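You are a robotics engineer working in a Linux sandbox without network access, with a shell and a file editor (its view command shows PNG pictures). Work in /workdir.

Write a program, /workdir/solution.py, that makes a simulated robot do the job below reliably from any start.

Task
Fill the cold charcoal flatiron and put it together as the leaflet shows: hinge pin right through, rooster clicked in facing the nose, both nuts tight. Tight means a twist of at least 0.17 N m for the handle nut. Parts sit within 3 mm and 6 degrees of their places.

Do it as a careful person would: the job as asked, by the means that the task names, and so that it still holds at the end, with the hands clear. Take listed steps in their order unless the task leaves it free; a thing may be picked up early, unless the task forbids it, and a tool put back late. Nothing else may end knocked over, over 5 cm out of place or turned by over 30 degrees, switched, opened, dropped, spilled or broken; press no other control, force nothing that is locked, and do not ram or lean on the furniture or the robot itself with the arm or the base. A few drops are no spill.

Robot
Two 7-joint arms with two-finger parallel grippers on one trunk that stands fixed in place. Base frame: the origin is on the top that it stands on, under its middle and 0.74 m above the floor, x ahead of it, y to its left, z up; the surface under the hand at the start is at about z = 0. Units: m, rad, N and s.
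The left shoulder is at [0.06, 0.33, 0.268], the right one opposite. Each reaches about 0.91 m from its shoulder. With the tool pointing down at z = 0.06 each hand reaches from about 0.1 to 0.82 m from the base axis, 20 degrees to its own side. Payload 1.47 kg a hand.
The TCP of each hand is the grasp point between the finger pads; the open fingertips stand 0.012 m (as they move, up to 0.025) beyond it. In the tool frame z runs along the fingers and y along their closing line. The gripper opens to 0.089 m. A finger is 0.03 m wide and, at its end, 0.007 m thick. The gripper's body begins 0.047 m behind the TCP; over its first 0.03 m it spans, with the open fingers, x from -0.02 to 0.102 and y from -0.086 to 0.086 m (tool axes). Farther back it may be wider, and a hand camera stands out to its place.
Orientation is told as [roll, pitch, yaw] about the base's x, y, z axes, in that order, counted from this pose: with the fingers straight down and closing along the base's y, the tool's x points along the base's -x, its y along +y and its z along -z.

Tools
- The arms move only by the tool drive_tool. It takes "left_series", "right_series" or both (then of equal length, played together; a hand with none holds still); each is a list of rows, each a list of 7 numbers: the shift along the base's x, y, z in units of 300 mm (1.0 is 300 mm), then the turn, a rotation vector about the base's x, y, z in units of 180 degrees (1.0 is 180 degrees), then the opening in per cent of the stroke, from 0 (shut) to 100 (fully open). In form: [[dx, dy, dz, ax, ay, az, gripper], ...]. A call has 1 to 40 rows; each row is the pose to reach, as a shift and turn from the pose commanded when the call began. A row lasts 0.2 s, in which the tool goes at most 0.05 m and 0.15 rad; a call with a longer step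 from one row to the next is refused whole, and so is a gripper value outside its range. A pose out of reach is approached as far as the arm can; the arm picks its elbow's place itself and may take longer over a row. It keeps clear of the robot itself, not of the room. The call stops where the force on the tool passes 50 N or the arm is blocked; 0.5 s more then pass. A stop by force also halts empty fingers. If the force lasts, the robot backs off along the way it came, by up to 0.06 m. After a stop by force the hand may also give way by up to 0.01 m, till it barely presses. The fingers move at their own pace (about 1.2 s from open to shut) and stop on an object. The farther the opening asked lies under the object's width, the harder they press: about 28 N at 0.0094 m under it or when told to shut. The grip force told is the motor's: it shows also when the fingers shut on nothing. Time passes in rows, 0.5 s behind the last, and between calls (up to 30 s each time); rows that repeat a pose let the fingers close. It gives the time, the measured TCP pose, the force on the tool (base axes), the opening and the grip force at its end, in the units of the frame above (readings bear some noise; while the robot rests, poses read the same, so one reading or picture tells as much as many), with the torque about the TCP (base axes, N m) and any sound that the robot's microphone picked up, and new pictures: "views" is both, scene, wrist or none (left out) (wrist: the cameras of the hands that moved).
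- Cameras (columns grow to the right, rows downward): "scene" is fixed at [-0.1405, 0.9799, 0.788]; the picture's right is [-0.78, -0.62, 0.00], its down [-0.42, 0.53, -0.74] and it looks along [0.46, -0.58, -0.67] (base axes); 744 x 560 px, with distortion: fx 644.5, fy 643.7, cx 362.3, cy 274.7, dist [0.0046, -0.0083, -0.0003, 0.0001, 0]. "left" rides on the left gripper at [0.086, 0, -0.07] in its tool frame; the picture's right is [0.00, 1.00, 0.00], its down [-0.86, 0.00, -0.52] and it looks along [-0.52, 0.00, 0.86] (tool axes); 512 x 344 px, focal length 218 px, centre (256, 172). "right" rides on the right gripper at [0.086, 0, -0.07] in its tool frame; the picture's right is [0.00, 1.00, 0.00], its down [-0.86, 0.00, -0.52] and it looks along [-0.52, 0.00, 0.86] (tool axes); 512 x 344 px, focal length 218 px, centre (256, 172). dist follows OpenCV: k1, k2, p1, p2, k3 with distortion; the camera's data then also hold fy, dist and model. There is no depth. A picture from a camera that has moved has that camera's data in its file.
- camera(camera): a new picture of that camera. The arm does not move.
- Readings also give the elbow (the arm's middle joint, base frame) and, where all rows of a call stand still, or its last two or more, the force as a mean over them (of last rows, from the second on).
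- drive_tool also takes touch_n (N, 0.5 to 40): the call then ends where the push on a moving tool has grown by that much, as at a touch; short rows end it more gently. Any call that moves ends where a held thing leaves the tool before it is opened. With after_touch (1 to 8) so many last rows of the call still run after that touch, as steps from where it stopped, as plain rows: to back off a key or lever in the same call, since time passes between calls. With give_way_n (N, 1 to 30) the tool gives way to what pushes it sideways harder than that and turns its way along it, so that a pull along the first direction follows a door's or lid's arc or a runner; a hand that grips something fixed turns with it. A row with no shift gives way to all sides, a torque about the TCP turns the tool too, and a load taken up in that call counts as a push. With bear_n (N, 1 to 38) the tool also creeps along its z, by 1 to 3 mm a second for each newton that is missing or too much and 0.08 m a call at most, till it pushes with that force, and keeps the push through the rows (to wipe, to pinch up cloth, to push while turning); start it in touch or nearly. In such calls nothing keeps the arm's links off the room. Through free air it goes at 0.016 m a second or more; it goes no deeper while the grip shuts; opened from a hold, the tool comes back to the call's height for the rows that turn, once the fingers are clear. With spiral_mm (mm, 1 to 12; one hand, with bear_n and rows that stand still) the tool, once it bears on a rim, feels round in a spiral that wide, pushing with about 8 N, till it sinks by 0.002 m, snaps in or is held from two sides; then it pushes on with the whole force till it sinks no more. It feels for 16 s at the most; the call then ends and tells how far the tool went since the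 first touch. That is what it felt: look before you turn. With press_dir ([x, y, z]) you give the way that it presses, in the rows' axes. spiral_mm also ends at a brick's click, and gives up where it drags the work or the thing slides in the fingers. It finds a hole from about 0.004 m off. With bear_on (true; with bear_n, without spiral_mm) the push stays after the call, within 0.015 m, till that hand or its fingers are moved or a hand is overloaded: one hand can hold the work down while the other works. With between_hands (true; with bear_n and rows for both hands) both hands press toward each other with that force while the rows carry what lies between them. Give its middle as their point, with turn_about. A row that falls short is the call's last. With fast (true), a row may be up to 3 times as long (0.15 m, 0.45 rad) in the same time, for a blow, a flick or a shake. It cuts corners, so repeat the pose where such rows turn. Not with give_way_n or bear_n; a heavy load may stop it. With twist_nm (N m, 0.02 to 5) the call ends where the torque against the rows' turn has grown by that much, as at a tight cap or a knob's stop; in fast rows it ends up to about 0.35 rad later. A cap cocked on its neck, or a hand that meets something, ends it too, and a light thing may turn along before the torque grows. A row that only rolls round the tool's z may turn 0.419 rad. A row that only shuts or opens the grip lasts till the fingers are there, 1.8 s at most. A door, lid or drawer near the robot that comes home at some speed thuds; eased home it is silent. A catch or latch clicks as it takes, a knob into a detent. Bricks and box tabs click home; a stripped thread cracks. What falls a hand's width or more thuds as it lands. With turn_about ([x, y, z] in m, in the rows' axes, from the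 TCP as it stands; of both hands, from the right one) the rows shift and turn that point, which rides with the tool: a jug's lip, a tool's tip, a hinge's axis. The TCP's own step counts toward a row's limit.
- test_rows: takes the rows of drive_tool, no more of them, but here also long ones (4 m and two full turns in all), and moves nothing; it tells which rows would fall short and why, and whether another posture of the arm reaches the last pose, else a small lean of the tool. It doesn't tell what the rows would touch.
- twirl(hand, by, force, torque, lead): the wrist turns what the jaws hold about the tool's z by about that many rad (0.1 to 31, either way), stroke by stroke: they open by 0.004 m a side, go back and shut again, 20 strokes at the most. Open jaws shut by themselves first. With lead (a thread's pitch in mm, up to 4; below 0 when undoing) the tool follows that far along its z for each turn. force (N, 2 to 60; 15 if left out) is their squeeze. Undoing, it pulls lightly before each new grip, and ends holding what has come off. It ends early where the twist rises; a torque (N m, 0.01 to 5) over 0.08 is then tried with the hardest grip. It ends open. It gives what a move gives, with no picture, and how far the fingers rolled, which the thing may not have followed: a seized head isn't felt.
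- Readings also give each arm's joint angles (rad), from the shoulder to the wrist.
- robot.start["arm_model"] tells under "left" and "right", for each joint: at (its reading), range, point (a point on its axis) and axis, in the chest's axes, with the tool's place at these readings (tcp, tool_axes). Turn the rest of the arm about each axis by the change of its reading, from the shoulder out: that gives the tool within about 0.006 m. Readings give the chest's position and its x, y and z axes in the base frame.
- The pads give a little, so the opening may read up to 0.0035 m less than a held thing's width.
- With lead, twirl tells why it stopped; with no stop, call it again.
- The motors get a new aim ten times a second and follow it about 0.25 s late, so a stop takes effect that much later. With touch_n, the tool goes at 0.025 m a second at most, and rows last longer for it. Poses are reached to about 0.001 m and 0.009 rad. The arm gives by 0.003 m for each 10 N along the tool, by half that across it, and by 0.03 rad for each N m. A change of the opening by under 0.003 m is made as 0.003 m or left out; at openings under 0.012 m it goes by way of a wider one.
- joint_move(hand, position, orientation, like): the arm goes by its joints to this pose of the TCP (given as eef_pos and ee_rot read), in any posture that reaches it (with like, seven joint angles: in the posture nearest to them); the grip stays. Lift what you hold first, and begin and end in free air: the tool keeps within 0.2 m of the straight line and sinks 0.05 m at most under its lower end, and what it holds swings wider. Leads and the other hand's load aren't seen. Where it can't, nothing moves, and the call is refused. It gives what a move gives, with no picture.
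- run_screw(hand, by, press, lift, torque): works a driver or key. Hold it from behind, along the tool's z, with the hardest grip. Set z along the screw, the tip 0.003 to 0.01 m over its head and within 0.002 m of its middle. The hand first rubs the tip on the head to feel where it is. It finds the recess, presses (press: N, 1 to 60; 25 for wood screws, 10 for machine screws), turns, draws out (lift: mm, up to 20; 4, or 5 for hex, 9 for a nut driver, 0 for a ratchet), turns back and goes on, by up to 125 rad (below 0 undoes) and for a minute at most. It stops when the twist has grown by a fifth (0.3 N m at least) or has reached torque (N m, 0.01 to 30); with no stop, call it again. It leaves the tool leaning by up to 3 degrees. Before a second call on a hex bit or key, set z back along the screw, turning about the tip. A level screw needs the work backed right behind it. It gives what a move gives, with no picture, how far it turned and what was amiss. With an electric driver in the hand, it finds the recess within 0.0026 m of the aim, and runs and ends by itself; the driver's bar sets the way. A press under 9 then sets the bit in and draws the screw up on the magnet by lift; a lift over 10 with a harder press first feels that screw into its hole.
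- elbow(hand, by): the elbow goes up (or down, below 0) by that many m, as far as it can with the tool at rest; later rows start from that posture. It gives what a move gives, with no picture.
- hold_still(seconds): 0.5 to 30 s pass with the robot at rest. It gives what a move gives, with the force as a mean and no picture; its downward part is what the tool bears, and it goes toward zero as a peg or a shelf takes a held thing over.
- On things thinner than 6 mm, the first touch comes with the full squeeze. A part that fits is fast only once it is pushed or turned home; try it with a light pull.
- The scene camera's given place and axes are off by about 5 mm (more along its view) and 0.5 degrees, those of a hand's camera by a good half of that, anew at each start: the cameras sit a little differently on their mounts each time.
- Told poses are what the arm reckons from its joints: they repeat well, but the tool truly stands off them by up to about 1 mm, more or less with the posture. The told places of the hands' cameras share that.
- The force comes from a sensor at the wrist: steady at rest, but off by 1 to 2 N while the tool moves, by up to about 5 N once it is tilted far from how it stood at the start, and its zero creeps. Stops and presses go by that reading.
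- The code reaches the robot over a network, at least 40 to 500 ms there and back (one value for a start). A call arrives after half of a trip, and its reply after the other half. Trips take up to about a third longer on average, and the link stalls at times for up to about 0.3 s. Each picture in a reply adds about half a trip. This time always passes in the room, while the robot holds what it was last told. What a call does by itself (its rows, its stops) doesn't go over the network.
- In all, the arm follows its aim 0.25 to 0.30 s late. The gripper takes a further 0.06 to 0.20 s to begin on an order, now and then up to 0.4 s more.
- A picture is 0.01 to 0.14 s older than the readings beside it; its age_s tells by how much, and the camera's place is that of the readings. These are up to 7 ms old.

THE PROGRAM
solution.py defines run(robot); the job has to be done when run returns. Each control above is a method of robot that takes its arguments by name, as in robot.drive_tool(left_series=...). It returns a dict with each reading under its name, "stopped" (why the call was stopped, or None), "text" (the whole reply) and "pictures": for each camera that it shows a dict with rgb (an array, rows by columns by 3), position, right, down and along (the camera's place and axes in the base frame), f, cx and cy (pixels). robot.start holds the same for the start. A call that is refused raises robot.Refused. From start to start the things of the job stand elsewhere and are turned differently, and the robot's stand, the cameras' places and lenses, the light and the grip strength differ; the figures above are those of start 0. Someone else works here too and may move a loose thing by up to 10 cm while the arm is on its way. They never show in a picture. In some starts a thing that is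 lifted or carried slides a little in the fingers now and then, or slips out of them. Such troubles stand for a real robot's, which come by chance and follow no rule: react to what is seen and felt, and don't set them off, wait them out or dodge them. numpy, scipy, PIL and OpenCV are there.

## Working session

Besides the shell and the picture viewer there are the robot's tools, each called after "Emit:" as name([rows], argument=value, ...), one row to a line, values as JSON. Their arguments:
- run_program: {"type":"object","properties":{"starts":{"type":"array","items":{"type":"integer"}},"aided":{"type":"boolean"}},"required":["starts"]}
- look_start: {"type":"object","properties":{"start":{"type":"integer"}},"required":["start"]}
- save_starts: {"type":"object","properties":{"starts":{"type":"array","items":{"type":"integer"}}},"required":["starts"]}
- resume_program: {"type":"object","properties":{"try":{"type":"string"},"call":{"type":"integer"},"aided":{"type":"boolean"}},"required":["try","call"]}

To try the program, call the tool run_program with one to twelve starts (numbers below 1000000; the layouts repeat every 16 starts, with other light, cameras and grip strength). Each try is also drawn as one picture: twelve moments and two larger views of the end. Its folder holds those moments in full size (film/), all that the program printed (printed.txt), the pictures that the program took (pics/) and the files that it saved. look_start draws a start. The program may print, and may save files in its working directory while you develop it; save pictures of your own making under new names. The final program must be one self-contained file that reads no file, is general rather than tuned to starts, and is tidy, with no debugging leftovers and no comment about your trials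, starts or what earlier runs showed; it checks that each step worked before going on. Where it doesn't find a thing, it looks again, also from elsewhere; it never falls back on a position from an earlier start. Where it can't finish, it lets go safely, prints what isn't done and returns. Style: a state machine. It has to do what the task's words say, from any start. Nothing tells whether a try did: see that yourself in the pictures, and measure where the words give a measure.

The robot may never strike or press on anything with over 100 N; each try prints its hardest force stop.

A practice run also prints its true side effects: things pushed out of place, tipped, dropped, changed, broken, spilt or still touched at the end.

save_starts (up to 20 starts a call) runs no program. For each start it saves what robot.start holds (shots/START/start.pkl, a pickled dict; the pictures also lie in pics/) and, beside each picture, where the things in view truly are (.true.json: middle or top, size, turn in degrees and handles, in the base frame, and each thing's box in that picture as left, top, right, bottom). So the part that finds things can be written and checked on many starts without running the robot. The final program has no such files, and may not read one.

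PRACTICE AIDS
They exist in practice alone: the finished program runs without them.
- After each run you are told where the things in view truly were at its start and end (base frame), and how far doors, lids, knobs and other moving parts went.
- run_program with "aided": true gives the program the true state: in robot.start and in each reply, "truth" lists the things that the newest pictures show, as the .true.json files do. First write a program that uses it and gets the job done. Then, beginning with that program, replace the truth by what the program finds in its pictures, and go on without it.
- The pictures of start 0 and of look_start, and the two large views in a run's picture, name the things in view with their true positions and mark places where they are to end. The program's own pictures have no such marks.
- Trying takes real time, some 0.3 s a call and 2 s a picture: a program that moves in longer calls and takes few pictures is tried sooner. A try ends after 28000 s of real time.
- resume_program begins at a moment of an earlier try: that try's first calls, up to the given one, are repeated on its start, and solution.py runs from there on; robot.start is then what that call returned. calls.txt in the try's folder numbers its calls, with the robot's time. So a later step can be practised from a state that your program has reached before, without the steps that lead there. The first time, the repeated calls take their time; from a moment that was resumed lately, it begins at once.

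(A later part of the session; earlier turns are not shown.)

```bash
cd /workdir && cat src/60_lookout.py src/65_plan.py
```

```text
# --------------------------------------------------------------------------
# Looking about
# --------------------------------------------------------------------------

CLOSE = 0.16    # the camera's height over a thing that it looks at closely
YAWS = np.arange(12) * np.pi / 6


class Lookout:
    """Looks with the hand cameras and keeps the world up to date."""

    def __init__(self, world, ways):
        self.world, self.ways = world, ways

    def views_of(self, target, height, count=2, yaws=YAWS, thing=None):
        """Pictures of a place from different sides."""
        views = []
        for arm in self.ways.handiest(target):
            while len(views) < count and self.ways.hover(arm, target, height, yaws, thing):
                if arm.opening < FULL_OPENING - 3 * MM:
                    arm.grip(FULL_OPENING)
                views.append(arm.look())
                yaws = heading(arm.tool @ DOWN) + YAWS[2:-1]
            if views:
                break
        return views

    def close_views(self, thing):
        views = self.views_of(thing.middle, CLOSE, thing=thing)
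        if not views:
            raise Trouble(f"no camera gets near the {thing.part.name}")
        return views

    def sweep(self, height, yaws):
        """Pictures of the whole board and the bench round it."""
        views = []
        for along, across in product((-0.36, -0.12, 0.12, 0.36), (-0.15, 0.12)):
            target = apply(self.world.board.pose, (along, across, 0))
            views += self.views_of(target, height, 1, yaws) or self.views_of(target, height, 1)
        return views

    def sightings(self, part, views, rests, round_about=None):
        """What may be the part, near a place or on the whole bench, the likeliest first."""
        board = self.world.board
        corners = apply(board.pose, [(x, y, 0) for x in (-0.52, 0.5) for y in (-0.3, 0.36)])[:, :2]
        if round_about is not None:
            corners = round_about[:2] + np.array([[-0.14], [0.14]])
        found = search(part, views, self.world.things, board, corners.min(0), corners.max(0), rests)
        return [thing for score, thing in found if score > 0.6 * SURE]

    def find_workplace(self):
        """Find the board, the iron's body on it and the leaflet behind it, from high up."""
        world = self.world
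        views = [arm.look() for arm in self.ways.arms]
        for x in (0.36, 0.46, 0.26):
            for y in (0.45, 0.15, -0.15):
                views += self.views_of(np.array([x, y, 0]), 0.39, 1)
            for score, board in search(BOARD, views, world.things, None, (0.1, -0.5), (0.7, 0.6), [UPRIGHT])[:1]:
                board.pose = flat(board.pose, 0) @ turn(EZ, np.pi * (board.pose[0, 1] < 0))
                middle = board.pose[:2, 3]
                bodies = search(BODY, views, world.things, board, middle - 0.25, middle + 0.25, [UPRIGHT])
                if bodies and min(score, bodies[0][0]) > 0.85 * SURE:
                    body = Thing(BODY, flat(bodies[0][1].pose, BOARD_TOP))
                    leaflet = Thing(LEAFLET, board.pose @ shift(y=0.275))
                    leaflet = fit(leaflet, views, world.things, leeway((35, 15, 0.1), (0.1, 0.1, 4)), leaflet.pose)
                    world.board, world.iron, world.unseen = board, [body], 0.12
                    world.things += [board, body, leaflet]
                    return views
        raise Trouble("the board with the iron is not to be seen")

    def survey(self):
        """Find the workplace, calibrate both cameras on it and note where the parts lie."""
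        world = self.world
        views = [] if world.board else self.find_workplace()
        views += self.sweep(0.33, YAWS[::6])
        body = world.iron[0]
        for arm in self.ways.handiest(body.middle)[::-1]:
            for i, yaw in enumerate(YAWS[::2]):
                if self.ways.hover(arm, body.middle + 0.04 * EX, (0.22, 0.175)[i % 2], (yaw, yaw + 0.3)):
                    views.append(arm.look())
            calibrate(arm, [view for view in views if view.arm is arm], [world.board, body])
        world.things.append(Thing(PIN, world.board.pose @ place(*CRADLE, 26, 90)))
        for part in (LID, GRATE, HANDLE, SHIELD, NUT, ROOSTER, BRIQUETTE):
            world.things += self.sightings(part, views, part.rests[:1])[:sum(s.part is part for s in STEPS)]
        world.unseen = 0

    def in_place(self, thing, views):
        """Whether the thing is where it is thought to be, as far as the pictures can tell."""
        others = self.world.others(thing)
        if max(view.share(thing, others) for view in views) < 0.25:
            return True
        score, seen = refit(thing, views, others, [leeway((1.2, 1.2, 0.2), (0.2, 0.2, 1)),
                                                   leeway((10, 10, 0.2), (0.2, 0.2, 2))])
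        if score < 0.7 * SURE or apart(seen, thing.pose) > 5 * MM:
            return False
        thing.pose = seen
        return True

    def inspect(self, thing):
        """Look closely at where a thing is thought to lie, and forget it if it is not there."""
        views = self.close_views(thing)
        score, seen = fit_lying(thing, views, self.world.others(thing), self.world.board)
        thing.pose = seen.pose
        if score > 0.85 * SURE and self.in_place(thing, views):
            return True
        self.world.things.remove(thing)
        return False

    def candidates(self, part):
        """Where a loose part was last seen, then near there, then anywhere on the bench."""
        for thing in self.world.loose(part):
            yield thing
            yield from self.sightings(part, self.views_of(thing.middle * (1, 1, 0), 0.27), part.rests, thing.middle)[:2]
        for height, yaws in ((0.3, YAWS[3::6]), (0.24, YAWS[::6])):
            yield from self.sightings(part, self.sweep(height, yaws), part.rests)[:3]

    def locate(self, part):
        for thing in self.candidates(part):
            self.world.things = self.world.others(thing) + [thing]
            if self.inspect(thing):
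                return thing
        raise Trouble(f"no loose {part.name} is to be seen")

    def see_load(self, arm, view):
        """Measure how the load sits in the fingers; it may have slid or swung between the pads."""
        load, others = arm.load, self.world.others(arm.load)
        spin = 3 if load.part is LID else 0.4
        pads = arm.tool @ shift(z=0.015)
        score, seen = refit(load, [view], others, [leeway((1.2, 0.5, 0.1), (0.4, 0.8, spin)),
                                                   leeway((4, 0.5, 4), (0.6, 6, spin))], pads)
        if score < 0.6 * SURE:
            raise Trouble(f"the {load.part.name} does not sit in the fingers as it should")
        load.pose, arm.hold = seen, inverse(arm.tool) @ seen

    def see_guide(self, guide, views):
        """Measure where the iron or the board stands; a single picture counts for less."""
        spread = leeway((1, 1, 0.01), (0.01, 0.01, 0.35))
        score, seen = refit(guide, views, self.world.others(guide), [0.12 * len(views) ** 3 * spread, 4 * spread])
        if score < 0.7 * SURE:
            self.world.shifted = True
            raise Trouble(f"the {guide.part.name} is not where it was")
        self.world.move(guide, seen)

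    def find_again(self):
        """Find the board and the iron anew after one of them has been shifted."""
        world, body = self.world, self.world.iron[0]
        views, others = self.sweep(0.33, YAWS[::6]), world.others(*world.iron, world.board)
        world.board.pose = fit(world.board, views, others, leeway((20, 20, 0.01), (0.01, 0.01, 2))).pose
        middle = body.middle[:2]
        for _, seen in search(BODY, views, others, world.board, middle - 0.14, middle + 0.14, [UPRIGHT])[:1]:
            world.move(body, flat(seen.pose, body.pose[2, 3]))
        self.see_guide(body, self.close_views(body))
        world.shifted = False

    def see_fitted(self, thing, step):
        """Look at a part that has been put in; tells how far it is from its place, and how far turned."""
        thing.pose = self.world.seat(step)
        views, others = self.close_views(thing), self.world.others(thing)
        self.see_guide(self.world.guide(step), views)
        seated = Thing(thing.part, self.world.seat(step))
        score, thing.pose = refit(seated, views, others, [leeway((1, 1, 0.2), (0.2, 0.2, 1.5)),
                                                          leeway((5, 5, 0.3), (0.3, 0.3, 6)), leeway(5, 8)])
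        if score < 0.7 * SURE:
            raise Trouble(f"the {step.name} is not seen in its place")
        return (norm(thing.middle - seated.middle),
                min(norm(gap(thing.pose @ same, seated.pose)[3:]) for same in thing.part.symmetries))


# --------------------------------------------------------------------------
# Choosing the hand and the grasp
# --------------------------------------------------------------------------

@dataclass(eq=False)
class Stance:
    """A hand at a grasp of a part that lies at a pose."""
    cost: float
    arm: Arm = None
    grasp: Grasp = None
    pose: np.ndarray = None
    opening: float = 0


@dataclass(eq=False)
class Plan:
    """Take a part and put it in by a step, or, without a step, lay it out."""
    start: Stance
    end: Stance
    step: Step = None
    dragged: bool = False   # the part slides under the fingertips and is not lifted

    @property
    def cost(self):
        return self.start.cost + self.end.cost


def cheapest(options):
    return min(options, key=lambda option: option.cost)


class Planner:
    """Plans for one loose thing, keeping off the tool poses that have been tried on it."""

    def __init__(self, world, ways, thing, tried=()):
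        self.world, self.ways, self.thing, self.tried = world, ways, thing, tried
        self.ratings = {}

    def rate(self, arm, tool, width):
        """The cost of a tool pose round a part of this width, and the best opening there."""
        def room(T, slack):
            return self.ways.room(arm, T, width + slack, self.thing)

        lean = np.arccos(np.clip(-tool[2, 2], -1, 1))
        strain = self.ways.effort(arm, tool, width + 3 * MM, self.thing) if lean < 66 * DEG else np.inf
        if strain == np.inf:
            return np.inf, 0
        margin, slack = max((min(room(shift(z=4 * MM) @ tool, slack), slack / 2, 6 * MM), slack)
                            for slack in np.array([3, 6, 10, 15, 22]) * MM if room(tool, slack) > 0.5 * MM)
        margin = min(margin, *(room(tool @ shift(z=-back), slack) for back in (0.025, 0.05)))
        if margin < 0.5 * MM or self.ways.posture(arm, tool @ shift(z=-0.05))[0] is None:
            return np.inf, 0
        stretch = max(0, norm((tool[:3, 3] - arm.kinematics.shoulder)[:2]) - 0.4)
        repeats = sum(apart(tool, T) < 12 * MM for T in self.tried)
        return strain + lean + lean ** 4 + 6 * (1 - margin / (6 * MM)) ** 2 + 3 * stretch + 1.5 * repeats, width + slack

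    def stance(self, arm, grasp, T):
        tool = T @ grasp.tool
        key = (arm, grasp.width, *np.round(tool, 4).ravel())
        if key not in self.ratings:
            self.ratings[key] = self.rate(arm, tool, grasp.width)
        cost, opening = self.ratings[key]
        return Stance(cost + grasp.risk, arm, grasp, T, opening)

    def start(self, arm, grasp, T):
        return cheapest(self.stance(arm, grasp, T @ same) for same in self.thing.part.symmetries)

    def ways_in(self, start, step):
        """The plans that lead from a grasp into a step's seat; the block takes the rooster any way round."""
        steps = [replace(step, seat=step.seat @ spin) for spin in spins(EZ, 12)] if step is STAND_UP else [step]
        return [Plan(start, self.stance(start.arm, start.grasp, self.world.seat(s, np.multiply(s.way, -s.short))), s)
                for s in steps]

    def direct(self, T, step):
        """The cheapest plan from the pose T into the iron; a lying rooster is first stood up."""
        part = self.thing.part
        lying = part is ROOSTER and T[2, 2] < 0.8
        plans = [Plan(Stance(np.inf), Stance(np.inf))]
        for arm, grasp in product(self.ways.arms, TILTING_HOLDS if lying else part.holds):
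            start = self.start(arm, grasp, T)
            if start.cost < cheapest(plans).cost and not (part is NUT and T[2, 2] < np.cos(8 * DEG)):
                plans += self.ways_in(start, STAND_UP if lying else step)
        return cheapest(plans)

    def free_spots(self, T):
        """Poses in which the part, with the same side up as at T, lies free on the board."""
        shape, board = self.thing.part.shape, self.world.board
        level = pose(matrix=levelled(Thing(self.thing.part, T))) @ pose(-shape.middle)
        level = shift(z=BOARD_TOP - lowest(shape, level)) @ level
        others, spots = self.world.others(self.thing, board), []
        for along, across, yaw in product(range(-320, 321, 40), range(-80, 81, 40), range(0, 360, 45)):
            local = place(along, across, 0, yaw) @ level
            outline = apply(local, shape.skin)[:, :2]
            if (abs(outline) < BOARD.shape.high[:2] - 10 * MM).all():
                fittings = cKDTree(np.array([SOCKET, CRADLE]) * MM).query(outline)[0].min() - 0.03
                free = min(fittings, separation(shape, board.pose @ local, others, 0.06))
                if free > 8 * MM:
                    spots.append((0.05 * apart(board.pose @ local, T, 0) - free, board.pose @ local))
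        return [spot for _, spot in sorted(spots, key=lambda spot: spot[0])]

    def lay_out(self, start, step):
        """A plan that lays the part where the next grasp is easy, if there is such a place."""
        plans = [(np.inf, None)]
        ends = [self.stance(start.arm, start.grasp, spot) for spot in self.free_spots(start.pose)[:160]]
        for end in sorted((end for end in ends if end.cost < 2 * AWKWARD), key=lambda end: end.cost)[:45:3]:
            onward = self.direct(end.pose, step).start.cost
            plans.append((end.cost + min(onward, 10), Plan(start, end)))
            if onward < 0.6:
                break
        return min(plans, key=lambda plan: plan[0])[1]

    def drag_out(self):
        """A plan that draws the part out of a corner in which no grasp fits."""
        thing, shape, others = self.thing, self.thing.part.shape, self.world.others(self.thing)
        plumb = apply(thing.pose, shape.centre) + np.arange(30)[:, None] * MM * EZ
        top = plumb[np.argmax(shape.distance(apply(inverse(thing.pose), plumb)) > 0)]
        raised = shift(z=2 * MM) @ thing.pose
        moves = []
        for way, length in product(ring(circle(1, corners=24), 0), (30, 60, 90, 130)):
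            free = min(separation(shape, pose(way * i) @ raised, others) for i in range(5, length + 1, 5))
            if free > -2.5 * MM:
                efforts = [min(self.ways.effort(arm, pose(top + way * length + 0.02 * EZ) @ spin @ DOWN, 0.05, thing)
                               for arm in self.ways.arms) for spin in spins(EZ, 8)]
                moves.append((length / 100 - 300 * free + np.minimum(efforts, AWKWARD).mean(), pose(way * length)))
        starts = []
        for side, lean, spin in product(spins(EZ, 16), np.radians([0, 18, 32, 44]), spins(EZ, 4)):
            tool = side @ turn(EY, lean) @ spin @ DOWN
            corners = apply(tool, gripper_shape(0).corners)
            tip = corners[corners[:, 2] < corners[:, 2].min() + MM].mean(0)
            touch = Grasp(inverse(thing.pose) @ pose(top - tip) @ tool, 0)
            starts += [self.stance(arm, touch, thing.pose) for arm in self.ways.arms]
        plans = [(np.inf, None)]
        for start, (cost, move) in product(sorted(starts, key=lambda start: start.cost)[:8], moves):
            plan = Plan(start, self.stance(start.arm, start.grasp, move @ thing.pose), dragged=True)
            plans.append((plan.cost + 2 * cost, plan))
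        return min(plans, key=lambda plan: plan[0])[1]

    def centre(self, step):
        """A plan that slides a briquette to the middle of its bay."""
        seat = self.world.seat(step)
        lies = min((self.thing.pose @ same for same in BRIQUETTE.symmetries), key=lambda T: apart(T, seat))
        halfway = shift(-0.5 * (inverse(seat) @ lies)[0, 3])
        start = cheapest(self.stance(arm, replace(touch, tool=halfway @ touch.tool), flat(lies, seat[2, 3]))
                         for arm, touch in product(self.ways.arms, FINGERTIPS))
        return Plan(start, replace(start, pose=seat), step, dragged=True)

    def plan(self, step):
        part, T = self.thing.part, self.thing.pose
        direct = self.direct(T, step)
        if direct.start.cost < 0.8 * AWKWARD:
            return direct
        starts = [self.start(arm, grasp, T) for arm, grasp in product(self.ways.arms, part.spare_holds)]
        starts = sorted((start for start in starts if start.cost + 1 < direct.start.cost), key=lambda start: start.cost)
        plans = (self.lay_out(start, step) for start in starts[:4])
        plan = next((plan for plan in plans if plan), direct)
        if plan.start.cost > AWKWARD and sum(apart(T, earlier, 0) < 0.1 for earlier in self.tried) < 4:
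            plan = self.drag_out() or plan
        if plan.cost == np.inf:
            raise Trouble(f"the {part.name} cannot be grasped where it lies")
        return plan
```

```bash
cd /workdir && cat src/70_job.py; cat dev/hook.py dev/mk.sh dev/L dev/S dev/w.py dev/ed.py
```

```text
# --------------------------------------------------------------------------
# The job as a state machine
# --------------------------------------------------------------------------

TRIES = 12      # for each step
CREEP = 0.007   # m a second, where a part may meet its seat
FEELING = np.r_[[(0, 0)], circle(1, corners=6), circle(2, corners=12), circle(3, corners=16)]


def standoff(part, grasp):
    """How far the tool has to draw back for its fingertips to be clear of the part."""
    depth = fingertip(grasp.width) - apply(inverse(grasp.tool), part.shape.corners)[:, 2].min()
    return float(np.clip(depth + 15 * MM, 0.035, 0.085))


class Job:
    """Each state does one thing and returns the next state; any Trouble leads to recover.

    survey -> find -> pick -> insert [-> click | tighten] -> release -> check -> find ... -> finish
                           -> lay_down -> release -> find
    """

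    def __init__(self, robot):
        self.robot, self.world = robot, World()
        self.ways = Ways(robot, self.world)
        self.lookout = Lookout(self.world, self.ways)
        self.steps = list(STEPS)
        self.thing = self.plan = None
        self.tries, self.tried = 0, []

    def run(self):
        state = self.survey
        while state:
            try:
                state = state()
            except (Trouble, self.robot.Refused) as trouble:
                print(f"{state.__name__}: {trouble}")
                self.tries += 1
                state = self.recover if self.steps and self.tries < TRIES else self.finish

    def survey(self):
        self.lookout.survey()
        return self.find

    def find(self):
        if len(self.tried) >= TRIES:
            return self.finish
        if self.world.shifted:
            self.lookout.find_again()
        self.thing = self.lookout.locate(self.steps[0].part)
        self.plan = Planner(self.world, self.ways, self.thing, self.tried).plan(self.steps[0])
        return self.drag if self.plan.dragged else self.pick

    def approach(self, opening):
        """Bring the fingers up to the thing, make sure that it is still there, and tell where they belong."""
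        thing, arm, grasp = self.thing, self.plan.start.arm, self.plan.start.grasp
        thing.pose = self.plan.start.pose
        tool = thing.pose @ grasp.tool
        self.tried.append(tool)
        arm.grip(opening)
        self.ways.travel(arm, tool @ shift(z=-standoff(thing.part, grasp)), tool)
        if not self.lookout.in_place(thing, [arm.look()]):
            raise Trouble(f"the {thing.part.name} is not where it was")
        return thing.pose @ grasp.tool

    def drag(self):
        arm, touch = self.plan.start.arm, self.plan.start.grasp
        tool = self.approach(touch.width)
        arm.steer(shift(z=6 * MM) @ tool, 0.018, touch_n=3) and arm.slide(-12 * MM * EZ, CREEP, touch_n=2)
        arm.slide(-1.5 * MM * EZ, 0.01)
        goal = self.plan.end.pose @ inverse(self.thing.pose) @ arm.aim
        # Going too far and back again leaves the grate, which a briquette drags along, in its middle.
        arm.line(pose(1.8 * MM * unit((goal - arm.aim)[:3, 3])) @ goal, 0.01, touch_n=9) and arm.line(goal, 0.005)
        self.thing.pose = self.plan.end.pose
        arm.lines(shift(z=6 * MM) @ arm.aim, shift(z=6 * MM) @ arm.aim @ shift(z=-0.03))
        arm.haven = None
        return self.check if self.plan.step else self.find

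    def pick(self):
        thing, start = self.thing, self.plan.start
        arm, grasp = start.arm, start.grasp
        tool = self.approach(start.opening)
        if not arm.steer(tool, 0.018, touch_n=3.5):
            if apart(arm.tool, tool) > 3 * MM:
                raise Trouble(f"the fingers met something on their way to the {thing.part.name}")
            arm.slide(1.5 * MM * EZ, 0.02)
        arm.grip(0)
        if abs(arm.width - grasp.width) > 2.8 * MM:
            arm.grip(start.opening)
            raise Trouble(f"the fingers did not close on the {thing.part.name}")
        off_centre = (inverse(arm.tool) @ tool)[:3, 3] * (1, 0, 1)
        arm.load, arm.hold = thing, pose(off_centre) @ inverse(grasp.tool)
        arm.slide(0.03 * EZ, 0.04)
        self.lookout.see_load(arm, arm.look())
        return self.insert if self.plan.step else self.lay_down

    def lay_down(self):
        arm, spot = self.plan.end.arm, self.plan.end.pose
        tool = spot @ inverse(arm.hold)
        self.ways.travel(arm, shift(z=0.03) @ tool, tool)
        arm.line(shift(z=-6 * MM) @ tool, 0.01, touch_n=3)
        return self.release

    def insert(self):
        arm, step = self.plan.end.arm, self.plan.step
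        self.ways.travel(arm, shift(z=0.02) @ self.world.seat(step, step.gates[0]) @ inverse(arm.hold),
                         self.world.seat(step) @ inverse(arm.hold))
        ends = [-np.dot(gate, step.way) for gate in step.gates[1:]] + [step.short]
        for gate, end in zip(step.gates, ends):
            self.line_up(arm, step, gate)
            self.feel_in(arm, step, gate, end * MM)
        return self.release if step.guide is BOARD else {ROOSTER: self.click, NUT: self.tighten}.get(step.part, self.release)

    def line_up(self, arm, step, gate):
        """Hold the load at a gate, going by pictures that show both it and its guide."""
        for _ in range(4):
            view = arm.look()
            self.lookout.see_load(arm, view)
            self.lookout.see_guide(self.world.guide(step), [view])
            tool = self.world.seat(step, gate) @ inverse(arm.hold)
            if apart(arm.tool, tool) < 1.2 * MM:
                return
            arm.steer(tool, 0.015, touch_n=4)

    def feel_in(self, arm, step, gate, end):
        """Move the load on from a gate; where it catches, draw back and try a little aside."""
        seat, lined_up = self.world.seat(step), self.world.seat(step, gate)
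        axes = self.world.guide(step).pose[:3, :3]
        way = axes @ step.way
        sideways = np.array([np.cross(way, axes[:, 0]), axes[:, 0]])

        def left(T):
            return (seat[:3, 3] - T[:3, 3]) @ way

        spots, hint, calm = list(FEELING * step.play * MM), np.zeros(2), arm.force
        for _ in range(20):
            aside = spots.pop(np.argmin([norm(spot - hint) + 0.3 * norm(spot) for spot in spots]))
            on = way * (left(lined_up) - left(arm.load.pose))
            arm.steer(pose(on + aside @ sideways) @ lined_up @ inverse(arm.hold), 0.01)
            arm.slide(way * (left(arm.load.pose) - end + 1.5 * MM), CREEP, touch_n=step.force)
            if left(arm.load.pose) < end + 2.5 * MM:
                return
            pushed = sideways @ (arm.force - calm)
            hint = aside + unit(pushed) * step.play * MM if norm(pushed) > 0.9 else 0.5 * hint
            arm.slide(-2.5 * MM * way, 0.02)
        raise Trouble(f"the {step.part.name} does not go in")

    def click(self):
        """Press the rooster home; if it is not heard to snap in, try it with a light pull."""
        arm, snapped = self.plan.end.arm, False
        top = arm.aim
        while not snapped and arm.force[2] < 42 and (top - arm.aim)[2, 3] < 0.024:
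            arm.slide(-2 * MM * EZ, 0.005)
            snapped = "snap" in arm.reply["text"]
        arm.slide(EZ * (arm.tool - arm.aim)[2, 3], 0.02)
        if not snapped:
            if arm.slide(6 * MM * EZ, 0.003, touch_n=2.5):
                raise Trouble("the rooster has not clicked in")
            arm.slide(-MM * EZ, 0.01)
        return self.release

    def tighten(self):
        """Run the nut down its stud till it is tight on the handle."""
        arm = self.plan.end.arm
        arm.load = None
        if not any(arm.twirl(20, NUT_TORQUE) for _ in range(5)):
            raise Trouble("the nut does not get tight")
        return self.release

    def release(self):
        end = self.plan.end
        end.arm.load = None
        end.arm.grip(end.opening)
        end.arm.line(end.arm.aim @ shift(z=-standoff(self.thing.part, end.grasp)), 0.05)
        end.arm.haven = None
        if self.plan.step:
            self.thing.pose = self.world.seat(self.plan.step)
        return self.check if self.plan.step and self.plan.step.guide is not BOARD else self.find

    def check(self):
        step = self.steps[0]
        off, turned = self.lookout.see_fitted(self.thing, step)
        lies_flat = abs((self.thing.pose - self.world.seat(step))[2, 3]) < 2 * MM
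        if step.part is BRIQUETTE and lies_flat and (off > 1.6 * MM or turned > 3 * DEG) and len(self.tried) < TRIES:
            self.plan = Planner(self.world, self.ways, self.thing).centre(step)
            return self.drag
        if off > 2.8 * MM or turned > 5.5 * DEG:
            raise Trouble(f"the {step.name} sits {off / MM:.0f} mm and {turned / DEG:.0f} degrees off its place")
        self.world.iron.append(self.thing)
        self.steps, self.tries, self.tried = self.steps[1:], 0, []
        return self.find if self.steps else self.finish

    def recover(self):
        """Back out into free air, lay down what is held, and begin the step anew."""
        for arm in self.ways.arms:
            if arm.haven is not None:
                arm.line(pose(arm.haven[:3, 3], arm.aim), 0.03)
                arm.haven = None
            if arm.load:
                self.plan = Plan(self.plan.start, self.plan.start)
                return self.lay_down
        return self.survey if self.world.unseen else self.find

    def finish(self):
        """Set down what is still held, take the hands away and tell what is not done."""
        for arm in self.ways.arms:
            try:
                if arm.load:
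                    arm.slide(-EZ * arm.tool[2, 3], 0.015, touch_n=3)
                    arm.load = None
                    arm.grip(arm.width + 6 * MM)
                    arm.line(arm.aim @ shift(z=-0.06), 0.05)
                self.ways.park(arm)
            except (Trouble, self.robot.Refused) as trouble:
                print(f"the {arm.hand} arm is not parked: {trouble}")
        print("not done: " + ", ".join(step.name for step in self.steps) if self.steps else "the iron is put together")


def run(robot):
    Job(robot).run()


# ---------------- dev hook ----------------
import pickle as _pk, time as _tm, traceback as _tb
np.set_printoptions(precision=1,suppress=True,linewidth=200)
cv2.setNumThreads(1)
_S=dict(n=0,calls=0,truth=[],t=0,job=None); _LOG=[]
_NAMES={'grate':'fire grate','briquette':'charcoal briquette','lid':'flatiron lid','hinge pin':'hinge pin','heat shield':'heat shield','handle':'wooden handle','rooster':'rooster latch','nut':'handle nut','body':'flatiron body','board':'charcoal flatiron work board'}
def log(*a):
    with open('log.txt','a') as f: f.write(f"{_S['calls']} {_S['t']:.0f}s "+' '.join(str(x) for x in a)+'\n')
_print=print
def print(*a): log('PRINT',*a); (EXPERIMENT or str(a[0]).startswith(('not done','the iron is','Trace'))) and _print(*a)
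def _tr(th):
    c=[t for t in _S['truth'] if t['name']==_NAMES.get(th.part.name)]
    if not c: return ''
    t=min(c,key=lambda t:norm(t['centre']-th.middle)); return f"TRUE d={(th.middle-t['centre'])*1000} yaw {heading(th.pose)/DEG:.0f}/{t['yaw']:.0f} tilt {np.degrees(np.arccos(min(1,th.pose[2,2]))):.0f}/{t['tilt']}"
def _g(A,B,F=None):
    g=gap(A,B); R=np.eye(3) if F is None else F[:3,:3]; return f"{g[:3]@R*1000}{g[3:]@R/DEG}"
class _Rob:
    def __init__(s,r): s.r=r; s.start=r.start; s.Refused=r.Refused
    def __getattr__(s,k):
        def f(**kw):
            try: r=getattr(s.r,k)(**kw)
            except s.r.Refused as e: log('REFUSED',k,e); raise
            _S['calls']+=1
            if _S['calls']>MAXCALLS: raise RuntimeError('watchdog')
            _S['t']=r.get('time',_S['t'])
            if k=='camera': _S['truth']=r.get('truth',[])
            ex=[l for l in r['text'].split('\n') if l.startswith(('heard','stopped','fingers rolled')) or 'out of reach' in l]
            if ex and k!='test_rows':
                h=kw.get('hand') or ('left' if 'left_series' in kw else 'right')
                log('   ',k,'; '.join(ex).replace("the force on the tool changed by as much as was asked; the commanded pose now lies on the row's line, as far along as the tool got",'touch').replace('out of reach, approached as far as the arm can','OOR')[:150],'F',r.get(h+'_force'),'z',r.get(h+'_eef_pos',[0]*3)[2],'w',r.get(h+'_grip_width'),*([r.get(h+'_joint angles')] if 'reach' in r['text'] else []))
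            if k=='test_rows' and 'short' in r['text']: log('    rows short',r['text'][-160:].replace('\n',' '))
            return r
        return f
def _wrap(C,name,after=None,before=None):
    o=getattr(C,name)
    def f(s,*a,**k):
        b=before and before(s,*a,**k)
        try: r=o(s,*a,**k)
        except Trouble as e:
            if not hasattr(e,'logged') and _S.get('last')!=(_S['calls'],str(e)): e.logged=1; _S['last']=(_S['calls'],str(e)); log('TROUBLE',name,e,_ev())
            raise
        after and after(s,b,r,*a,**k); return r
    f.__name__=name; setattr(C,name,f)
def _snap(s,b,v):
    _S['n']+=1; w=_S['job'].world
    _pk.dump(dict(pic=dict(rgb=cv2.imencode('.png',v.rgb)[1],f=v.focal,cx=v.centre[0]+.5,cy=v.centre[1]+.5),tool=s.tool,width=s.width,hand=s.hand,mount=s.mount,truth=_S['truth'],q=s.posture,things=[(t.part.name,t.pose,t in w.iron,t is s.load) for t in w.things]),open(f"w_{_S['n']:03d}.pkl",'wb'))
_wrap(Arm,'look',_snap)
_EV=[]; _oe=match
def match(*a): e=_oe(*a); _EV.append(round(float(e),2)); return e
def _ev(n=2): return _EV[-n:]
_wrap(Lookout,'see_load',lambda s,b,r,arm,v:log(f"  v{_S['n']} load",_ev(),_g(b,arm.hold),'w',arm.width,_tr(arm.load)),lambda s,arm,v:arm.hold)
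_wrap(Lookout,'see_guide',lambda s,b,r,g,v:log(f"  v{_S['n']} guide",_ev(),_g(b,g.pose,b),_tr(g)),lambda s,g,v:g.pose)
_wrap(Lookout,'in_place',lambda s,b,r,t,v:log(f"  v{_S['n']} in_place",r,_EV[b[1]:],_g(b[0],t.pose),_tr(t)),lambda s,t,v:(t.pose,len(_EV)))
_wrap(Lookout,'inspect',lambda s,b,r,t:log(f"  v{_S['n']} inspect",t.part.name,r,max(_EV[b:]),t.middle*1000,_tr(t)),lambda s,t:len(_EV))
_wrap(Lookout,'see_fitted',lambda s,b,r,t,st:log(f"  v{_S['n']} FITTED",st.name,_ev(3),_g(s.world.seat(st),t.pose,s.world.iron[0].pose),_tr(t)))
_wrap(Lookout,'survey',lambda s,b,r:log('  survey',[(t.part.name[:5],*(t.middle[:2]*1000).round().astype(int).tolist()) for t in s.world.things[1:]],[_g(CAMERA_MOUNT,a.mount) for a in s.ways.arms]))
_wrap(Planner,'plan',lambda s,b,p,st:log('  plan',p.start.arm.hand,p.step and p.step.name,'DRAG'*p.dragged,f"{p.start.cost:.1f}+{p.end.cost:.1f} open {p.start.opening*1000:.0f},{p.end.opening*1000:.0f} lean {np.degrees(np.arccos(min(1,-(p.start.pose@p.start.grasp.tool)[2,2]))):.0f} cpu {_tm.process_time()-b:.0f}",'' if p.step else p.end.pose[:3,3]*1000),lambda s,st:_tm.process_time())
_wrap(Ways,'travel')
_wrap(Arm,'grip',lambda s,b,r,o:o or log('   shut to',s.width))
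_wrap(Job,'feel_in',lambda s,b,r,arm,st,gate,end:log('  IN',st.name,gate,'calls',_S['calls']-b,_g(s.world.seat(st),arm.load.pose,s.world.iron[0].pose),'F',arm.force),lambda s,*a:_S['calls'])
_G={k:v for k,v in globals().items() if isinstance(v,(Part,Step))}; _G.update({f'step{i}':s for i,s in enumerate(STEPS)})
class _P(_pk.Pickler):
    def persistent_id(s,o): return 'robot' if isinstance(o,_Rob) else next((k for k,v in _G.items() if v is o),None) if isinstance(o,(Part,Step)) else None
class _U(_pk.Unpickler):
    def persistent_load(s,k): return _G[k]
    def find_class(s,m,n): return globals()[n] if m==__name__ else super().find_class(m,n)
def _state(s,n):
    log(n.upper(),s.steps[0].name if s.steps else '',f'cpu {_tm.process_time():.0f}')
    import sys,types
    m=sys.modules.setdefault(__name__,types.ModuleType(__name__)); m.__dict__.update({k:v for k,v in globals().items() if isinstance(v,type)})
    with open(f"s_{_S['calls']}_{n}.pkl",'wb') as f: _P(f).dump(s)
for _n in 'survey find pick lay_down insert click tighten release check recover finish drag'.split():
    if hasattr(Job,_n): _wrap(Job,_n,None,lambda s,_n=_n:_state(s,_n))
RESUME=EXPERIMENT=None; MAXCALLS=1300
def run(robot):
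    _G['robot']=_Rob(robot)
    j=_S['job']=Job(_G['robot']); j.steps=j.steps[:NSTEPS]
    try:
        if RESUME:
            j.__dict__.update(_U(open(RESUME,'rb')).load().__dict__); _,c,n=RESUME.split('/')[-1][:-4].split('_',2); _S['calls']=int(c)
            j.steps=STEPS[STEPS.index(j.steps[0]):NSTEPS] if j.steps else []
            def first(): del j.survey; return getattr(j,n)
            j.survey=first
        EXPERIMENT(j) if EXPERIMENT else j.run()
    except Exception: log(_tb.format_exc()); _print(_tb.format_exc()[-300:])
#!/bin/bash
# mk.sh [nsteps] [RUN/s_CALL_state] [experiment.py]: dev build with logging hook
cd /workdir; cat src/*.py dev/hook.py > solution.py; echo "NSTEPS=${1:-11}" >> solution.py
[ -n "$2" ] && { ls runs/$2.pkl; echo "RESUME='/workdir/runs/$2.pkl'" >> solution.py; }
[ -n "$3" ] && cat $3 >> solution.py
python -c "import solution" && echo built
#!/bin/bash
# L run from_call to_call : log excerpt
awk -v a=$2 -v b=$3 '$1>=a && $1<=b' /workdir/runs/$1/log.txt | grep -v "RELEASE\|CHECK\|RECOVER" | sed 's/^\([0-9]*\) [0-9]*s */\1 /; s/cpu [0-9]*//; s/drive_tool stopped in row [0-9]* (\(left\|right\) hand): //; s/  */ /g; s/\. /  /g; s/  */ /g; s/-0 /0 /g' | cut -c1-170
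#!/bin/bash
# S batch : trouble summary
for d in /workdir/runs/$1*; do echo "== ${d##*/} $(grep -c ' DRAG' $d/log.txt) drags, in: $(grep ' IN ' $d/log.txt | sed 's/.* IN \(....\).*calls \([0-9]*\).*/\1\2/' | grep -v '[a-z ][23]$' | tr '\n' ' ')"; grep -E "TROUBLE|passed|left the tool" $d/log.txt | grep -v "no clear way" | sed 's/^\([0-9]*\) [0-9]*s */\1 /; s/TROUBLE //; s/; the commanded.*//' | cut -c1-130 | head -${2:-7}; done
#!/usr/bin/env python
"""w.py run n1 n2 ... [-z] : views with believed things overlaid -> /tmp/a.png"""
exec(open('/workdir/dev/lib.py').read())
def loadw(d,n):
    d=glob.glob(f'/workdir/runs/{d}')[0]; w=pickle.load(open(f'{d}/w_{int(n):03d}.pkl','rb')); w['pic']['rgb']=cv2.imdecode(w['pic']['rgb'],1)
    a=FA(); a.tool,a.width,a.mount,a.hand=w['tool'],w['width'],w['mount'],w['hand']; v=View(w['pic'],a); v.w=w
    v.things=[Thing(BY[t[0]],t[1]) for t in w['things']]; v.load=next((t for t,u in zip(v.things,w['things']) if u[3]),None); v.iron=[t for t,u in zip(v.things,w['things']) if u[2]]; return v
def offline(d,n):
    """world and ways as they were at view n"""
    v=loadw(d,n); k=int(glob.glob(f'/workdir/runs/{d}')[0].split('start')[1])%16
    class R: start=pickle.load(open(f'/workdir/shots/{k}/start.pkl','rb')); Refused=KeyError
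    w=World(); y=Ways(R,w); w.things=v.things; y.trunk=v.things[0]; w.iron=v.iron; w.board=v.things[1]; w.unseen=0
    a=y.arms[v.w['hand']=='right']; a.tool=a.aim=v.tool; a.posture=v.w['q']; a.width=v.w['width']; a.mount=v.w['mount']; a.load=v.load; a.hold=v.load and inverse(a.tool)@v.load.pose
    return v,w,y,a
if __name__=='__main__':
    A=[a for a in sys.argv[2:] if a[0]!='-']; L=[]
    for n in A:
        v=loadw(sys.argv[1],n); T=[t for t in v.things if t.part.name!='robot'] if '-n' not in sys.argv else []
        L.append(overlay(v,T,[],(156,120,356,300) if '-z' in sys.argv else (0,0,512,344),2 if '-z' in sys.argv else 1))
    grid(L,4 if '-z' in sys.argv else 3)
def sub(f,a,b,n=1):
    import glob
    f=glob.glob('/workdir/src/'+f+'*')[0]
    s=open(f).read(); assert a in s,(f,a); open(f,'w').write(s.replace(a,b,n))
def cut(f,a,z,b):
    """replace from a up to (not including) z"""
    import glob
    f=glob.glob('/workdir/src/'+f+'*')[0]
    s=open(f).read(); i=s.index(a); j=s.index(z,i+1) if z else len(s); open(f,'w').write(s[:i]+b+s[j:])
```

```bash
cd /workdir && dev/S 032 8; cat dev/lib.py; cat dev/layouts.py; nproc; free -g
```

```text
== 032_start16 4 drags, in: grat4 
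179 check the front briquette sits 8 mm and 17 degrees off its place [0.44, 0.58]
292 feel_in the briquette does not go in [0.7, 0.71]
346 drag the briquette is not where it was [0.43, 0.5]
421 drag the briquette is not where it was [0.35, 0.45]
439 pick the briquette is not where it was [0.02, 0.02]
549 feel_in the briquette does not go in [0.81, 0.81]
552 drive_tool stopped in row 27 (left hand): the held thing left the tool
553 travel the briquette has left the fingers [0.81, 0.81]
== 032_start17 0 drags, in: grat4 roos6 hand15 fron5 
644 tighten the nut does not get tight [0.53, 0.55]
718 tighten the nut does not get tight [0.37, 0.36]
831 feel_in the nut does not go in [0.6, 0.61]
858 drive_tool stopped in row 12 (left hand): the held thing left the tool
859 travel the nut has left the fingers [0.38, 0.45]
971 feel_in the nut does not go in [0.58, 0.59]
1104 feel_in the nut does not go in [0.54, 0.55]
1222 feel_in the nut does not go in [0.52, 0.55]
== 032_start20 3 drags, in: grat4 
503 feel_in the hinge pin does not go in [0.52, 0.53]
622 feel_in the hinge pin does not go in [0.53, 0.57]
745 feel_in the hinge pin does not go in [0.54, 0.55]
748 drive_tool stopped in row 3 (left hand): the held thing left the tool
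749 travel the hinge pin has left the fingers [0.54, 0.55]
916 plan the hinge pin cannot be grasped where it lies [0.41, 0.44]
928 plan the hinge pin cannot be grasped where it lies [0.42, 0.43]
939 plan the hinge pin cannot be grasped where it lies [0.42, 0.44]
== 032_start22 6 drags, in: grat4 
347 see_load the lid does not sit in the fingers as it should [0.2, 0.23]
467 plan the rooster cannot be grasped where it lies [0.44, 0.44]
522 plan the rooster cannot be grasped where it lies [0.46, 0.45]
533 plan the rooster cannot be grasped where it lies [0.44, 0.44]
544 plan the rooster cannot be grasped where it lies [0.45, 0.45]
555 plan the rooster cannot be grasped where it lies [0.44, 0.44]
566 plan the rooster cannot be grasped where it lies [0.45, 0.45]
577 plan the rooster cannot be grasped where it lies [0.46, 0.45]
== 032_start25 2 drags, in: grat4 
197 inspect no camera gets near the briquette [0.51, 0.51]
227 inspect no camera gets near the briquette [0.51, 0.51]
277 inspect no camera gets near the briquette [0.51, 0.51]
317 inspect no camera gets near the briquette [0.51, 0.51]
347 inspect no camera gets near the briquette [0.51, 0.51]
397 inspect no camera gets near the briquette [0.51, 0.51]
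437 inspect no camera gets near the briquette [0.51, 0.51]
467 inspect no camera gets near the briquette [0.51, 0.51]
== 032_start29 1 drags, in: grat4 roos10 hand18 hand7 
88 pick the grate is not where it was [0.03, 0.04]
637 check the handle sits 4 mm and 1 degrees off its place [0.64, 0.7]
686 check the handle sits 4 mm and 1 degrees off its place [0.63, 0.7]
795 feel_in the handle does not go in [0.77, 0.79]
818 pick the fingers did not close on the handle [0.41, 0.42]
958 find no loose handle is to be seen [0.33, 0.26]
1071 find no loose handle is to be seen [0.31, 0.24]
1194 find no loose handle is to be seen [0.36, 0.28]
== 032_start31 1 drags, in: grat4 lid 7 roos14 roos11 hand38 hand10 
690 check the handle sits 4 mm and 2 degrees off its place [0.61, 0.7]
707 pick the handle is not where it was [0.54, 0.63]
760 check the handle sits 1 mm and 6 degrees off its place [0.51, 0.6]
787 see_guide the lid is not where it was [0.07, 0.18]
832 see_guide the body is not where it was [0.11, 0.18]
1032 find no loose handle is to be seen [0.25, 0.27]
1125 find no loose handle is to be seen [0.19, 0.18]
1260 find no loose handle is to be seen [0.27, 0.24]
import glob,sys,pickle,time,os
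sys.path.insert(0,'/workdir/dev')
for _f in sorted(glob.glob('/workdir/src/*.py')): exec(compile(open(_f).read(),_f,'exec'))
np.set_printoptions(precision=2,suppress=True,linewidth=170)
def save(rows,f='/tmp/a.png'):
    R=[]
    for r in rows:
        h=max(i.shape[0] for i in r); R.append(np.hstack([np.pad(i,((0,h-i.shape[0]),(0,2),(0,0))) for i in r]))
    w=max(i.shape[1] for i in R); cv2.imwrite(f,np.vstack([np.pad(i,((0,2),(0,w-i.shape[1]),(0,0))) for i in R])[...,::-1])
def grid(L,c): save([L[i:i+c] for i in range(0,len(L),c)])
KIND={'fire grate':GRATE,'charcoal briquette':BRIQUETTE,'flatiron lid':LID,'hinge pin':PIN,'heat shield':SHIELD,'wooden handle':HANDLE,'rooster latch':ROOSTER,'handle nut':NUT,'flatiron body':BODY,'charcoal flatiron work board':BOARD,'charcoal flatiron leaflet':LEAFLET}
def loadrun(d):
    V=[dict(pickle.load(open(f,'rb')),tag=f[:-4].split('_')[-1]) for f in sorted(glob.glob(d+'/v_*.pkl'))]; T={}
    for v in V:
        for t in v['truth']:
            if t['name'] in KIND and not any(u['name']==t['name'] and norm(np.subtract(u['centre'],t['centre']))<.01 for u in T.values()): T[len(T)]=t
    return V,list(T.values())
SETS=[d for d in sorted(glob.glob('/workdir/runs/02[02]_*')) if glob.glob(d+'/v_*')]
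class FA:
    def __init__(s): s.mount=CAMERA_MOUNT
def mkviews(V):
    A={h:FA() for h in HANDS}; out=[]
    for v in V:
        a=A[v['hand']]; a.tool=v['tool']; a.width=v['width']; w=View(v['pic'],a); w.tag=v['tag']; w.hand=v['hand']; out.append(w)
    return A,out
def overlay(view,things,others=(),box=None,s=2,size=110):
    if box is None:
        c=view.project(things[0].middle); c=np.clip(c,size//2,(512-size//2,344-size//2)).astype(int); box=(*(c-size//2),*(c+size//2))
    im=cv2.resize((255*(view.rgb/255)**.75).astype('uint8')[box[1]:box[3],box[0]:box[2]],None,fx=s,fy=s,interpolation=cv2.INTER_CUBIC)
    for t in things:
        q=np.round((Trace(t,view,[o for o in [*things,*others] if o is not t],2).uv-box[:2]+.5)*s-.5).astype(int); q=q[(q>=0).all(1)&(q<im.shape[1::-1]).all(1)]; im[q[:,1],q[:,0]]=(0,255,0)
    return im
def err(th,T):
    t=min((t for t in T if KIND.get(t['name']) is th.part),key=lambda t:norm(t['centre']-th.middle))
    y=heading(th.pose)/DEG-t['yaw']+(90 if th.part in(BRIQUETTE,) else -90 if th.part is PIN else 0); m=180 if th.part in(BRIQUETTE,HANDLE,SHIELD) else 360
    return (th.middle-t['centre'])*1000, 0 if th.part is NUT else (y+m/2)%m-m/2, np.degrees(np.arccos(min(1,th.pose[2,2])))-(t['tilt']-90*(th.part is PIN)), t['tilt']
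def fmt(th,T): e=err(th,T); return f"{e[0].round(1)} y{e[1]:.1f} t{e[2]:.0f}/{e[3]}"
BY={p.name:p for p in KIND.values()}
ROB=Thing(Part('robot',columns_shape(np.array([(.06,.33,0),(.06,-.33,0)]),(46,46)),'pale'),UPRIGHT); BY['robot']=ROB.part
__name__='x'; exec(open('/workdir/dev/w.py').read())
import json
def truths(k):
    T=[]
    src=[t for f in glob.glob(f'/workdir/shots/{k}/pics/*.true.json') for t in (lambda j:j if isinstance(j,list) else j['things'])(json.load(open(f)))]
    for d in SETS:
        if d.endswith(f'start{k}'): src+=loadrun(d)[1]
    for t in src:
        if t['name'] in KIND and not any(u['name']==t['name'] and norm(np.subtract(u['centre'],t['centre']))<.01 for u in T): T.append(t)
    return T
def layout(k):
    T=truths(k)
    class R: start=pickle.load(open(f'/workdir/shots/{k}/start.pkl','rb')); Refused=KeyError
    w=World(); y=Ways(R,w); w.unseen=0
    g=lambda p:[t for t in T if KIND[t['name']] is p]
    c=np.array(g(BOARD)[0]['centre']) if g(BOARD) else np.array(g(PIN)[0]['centre'])+(-.08,.155,0) if g(PIN) else np.array(g(BODY)[0]['centre'])+(.05,0,0)
    w.board=Thing(BOARD,place(*c[:2]*1000,0,-90)); body=Thing(BODY,place(c[0]*1000-50,c[1]*1000,9,-90)); w.iron=[body]
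    l=g(LEAFLET); w.things+=[w.board,body,Thing(LEAFLET,place(*np.array(l[0]['centre'][:2])*1000,0,l[0]['yaw']) if l else w.board.pose@shift(y=.275))]
    for t in T:
        p=KIND[t['name']]
        if p in(BOARD,BODY,LEAFLET): continue
        P=pose(t['centre'])@turn(EZ,(t['yaw']+(-90 if p is BRIQUETTE else 90 if p is PIN else 0))*DEG)@p.rests[0]@pose(-p.shape.middle)
        w.things.append(Thing(p,P if p is PIN else settled(p.shape,P,w.board)))
    return w,y
def why(w,y,arm,tool,width,th):
    P=arm.kinematics.postures(tool); sh=gripper_shape(round(width/MM)); c=arm.kinematics.strain(P); i=np.argsort(c)[:1]
    return f"{arm.hand} r={norm((tool[:3,3]-arm.kinematics.shoulder)[:2]):.3f} z={tool[2,3]:.3f} {P[i]} c={c[i]} armroom={y.arm_room(arm,P[i])*1000 if len(P) else ''} berth={separation(sh,tool,[y.berths[arm]])*1000:.0f} "+str([(t.part.name,round(float(separation(sh,tool,[t]))*1000,1)) for t in w.others(th) if separation(sh,tool,[t])<.004])+f' low {lowest(sh,tool)*1000:.1f}'
def topview(w,c,r=.09,extra=()):
    im=np.full((360,360,3),255,np.uint8)
    for t in [*w.things,*extra]:
        for s in t.part.shape.solids:
            p=((apply(t.pose,s)[:,:2]-c[:2])/r*180*(1,-1)+180).astype(np.int32); cv2.polylines(im,[cv2.convexHull(p)],True,(200,0,0) if t.part is ROOSTER else (0,0,200) if t.part is BOARD else (0,0,0))
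    return im
def job(run,state):
    G={k:v for k,v in globals().items() if isinstance(v,(Part,Step))}; G.update({f'step{i}':s for i,s in enumerate(STEPS)}); G['robot']=None
    class U(pickle.Unpickler):
        def persistent_load(s,k): return G[k]
        def find_class(s,m,n): return globals()[n] if not m.startswith(('numpy','builtins')) else super().find_class(m,n)
    return U(open(glob.glob(f'/workdir/runs/{run}/s_{state}*')[0],'rb')).load()
2
               total        used        free      shared  buff/cache   available
Mem:               3           0           3           0           0           3
Swap:              0           0           0
```

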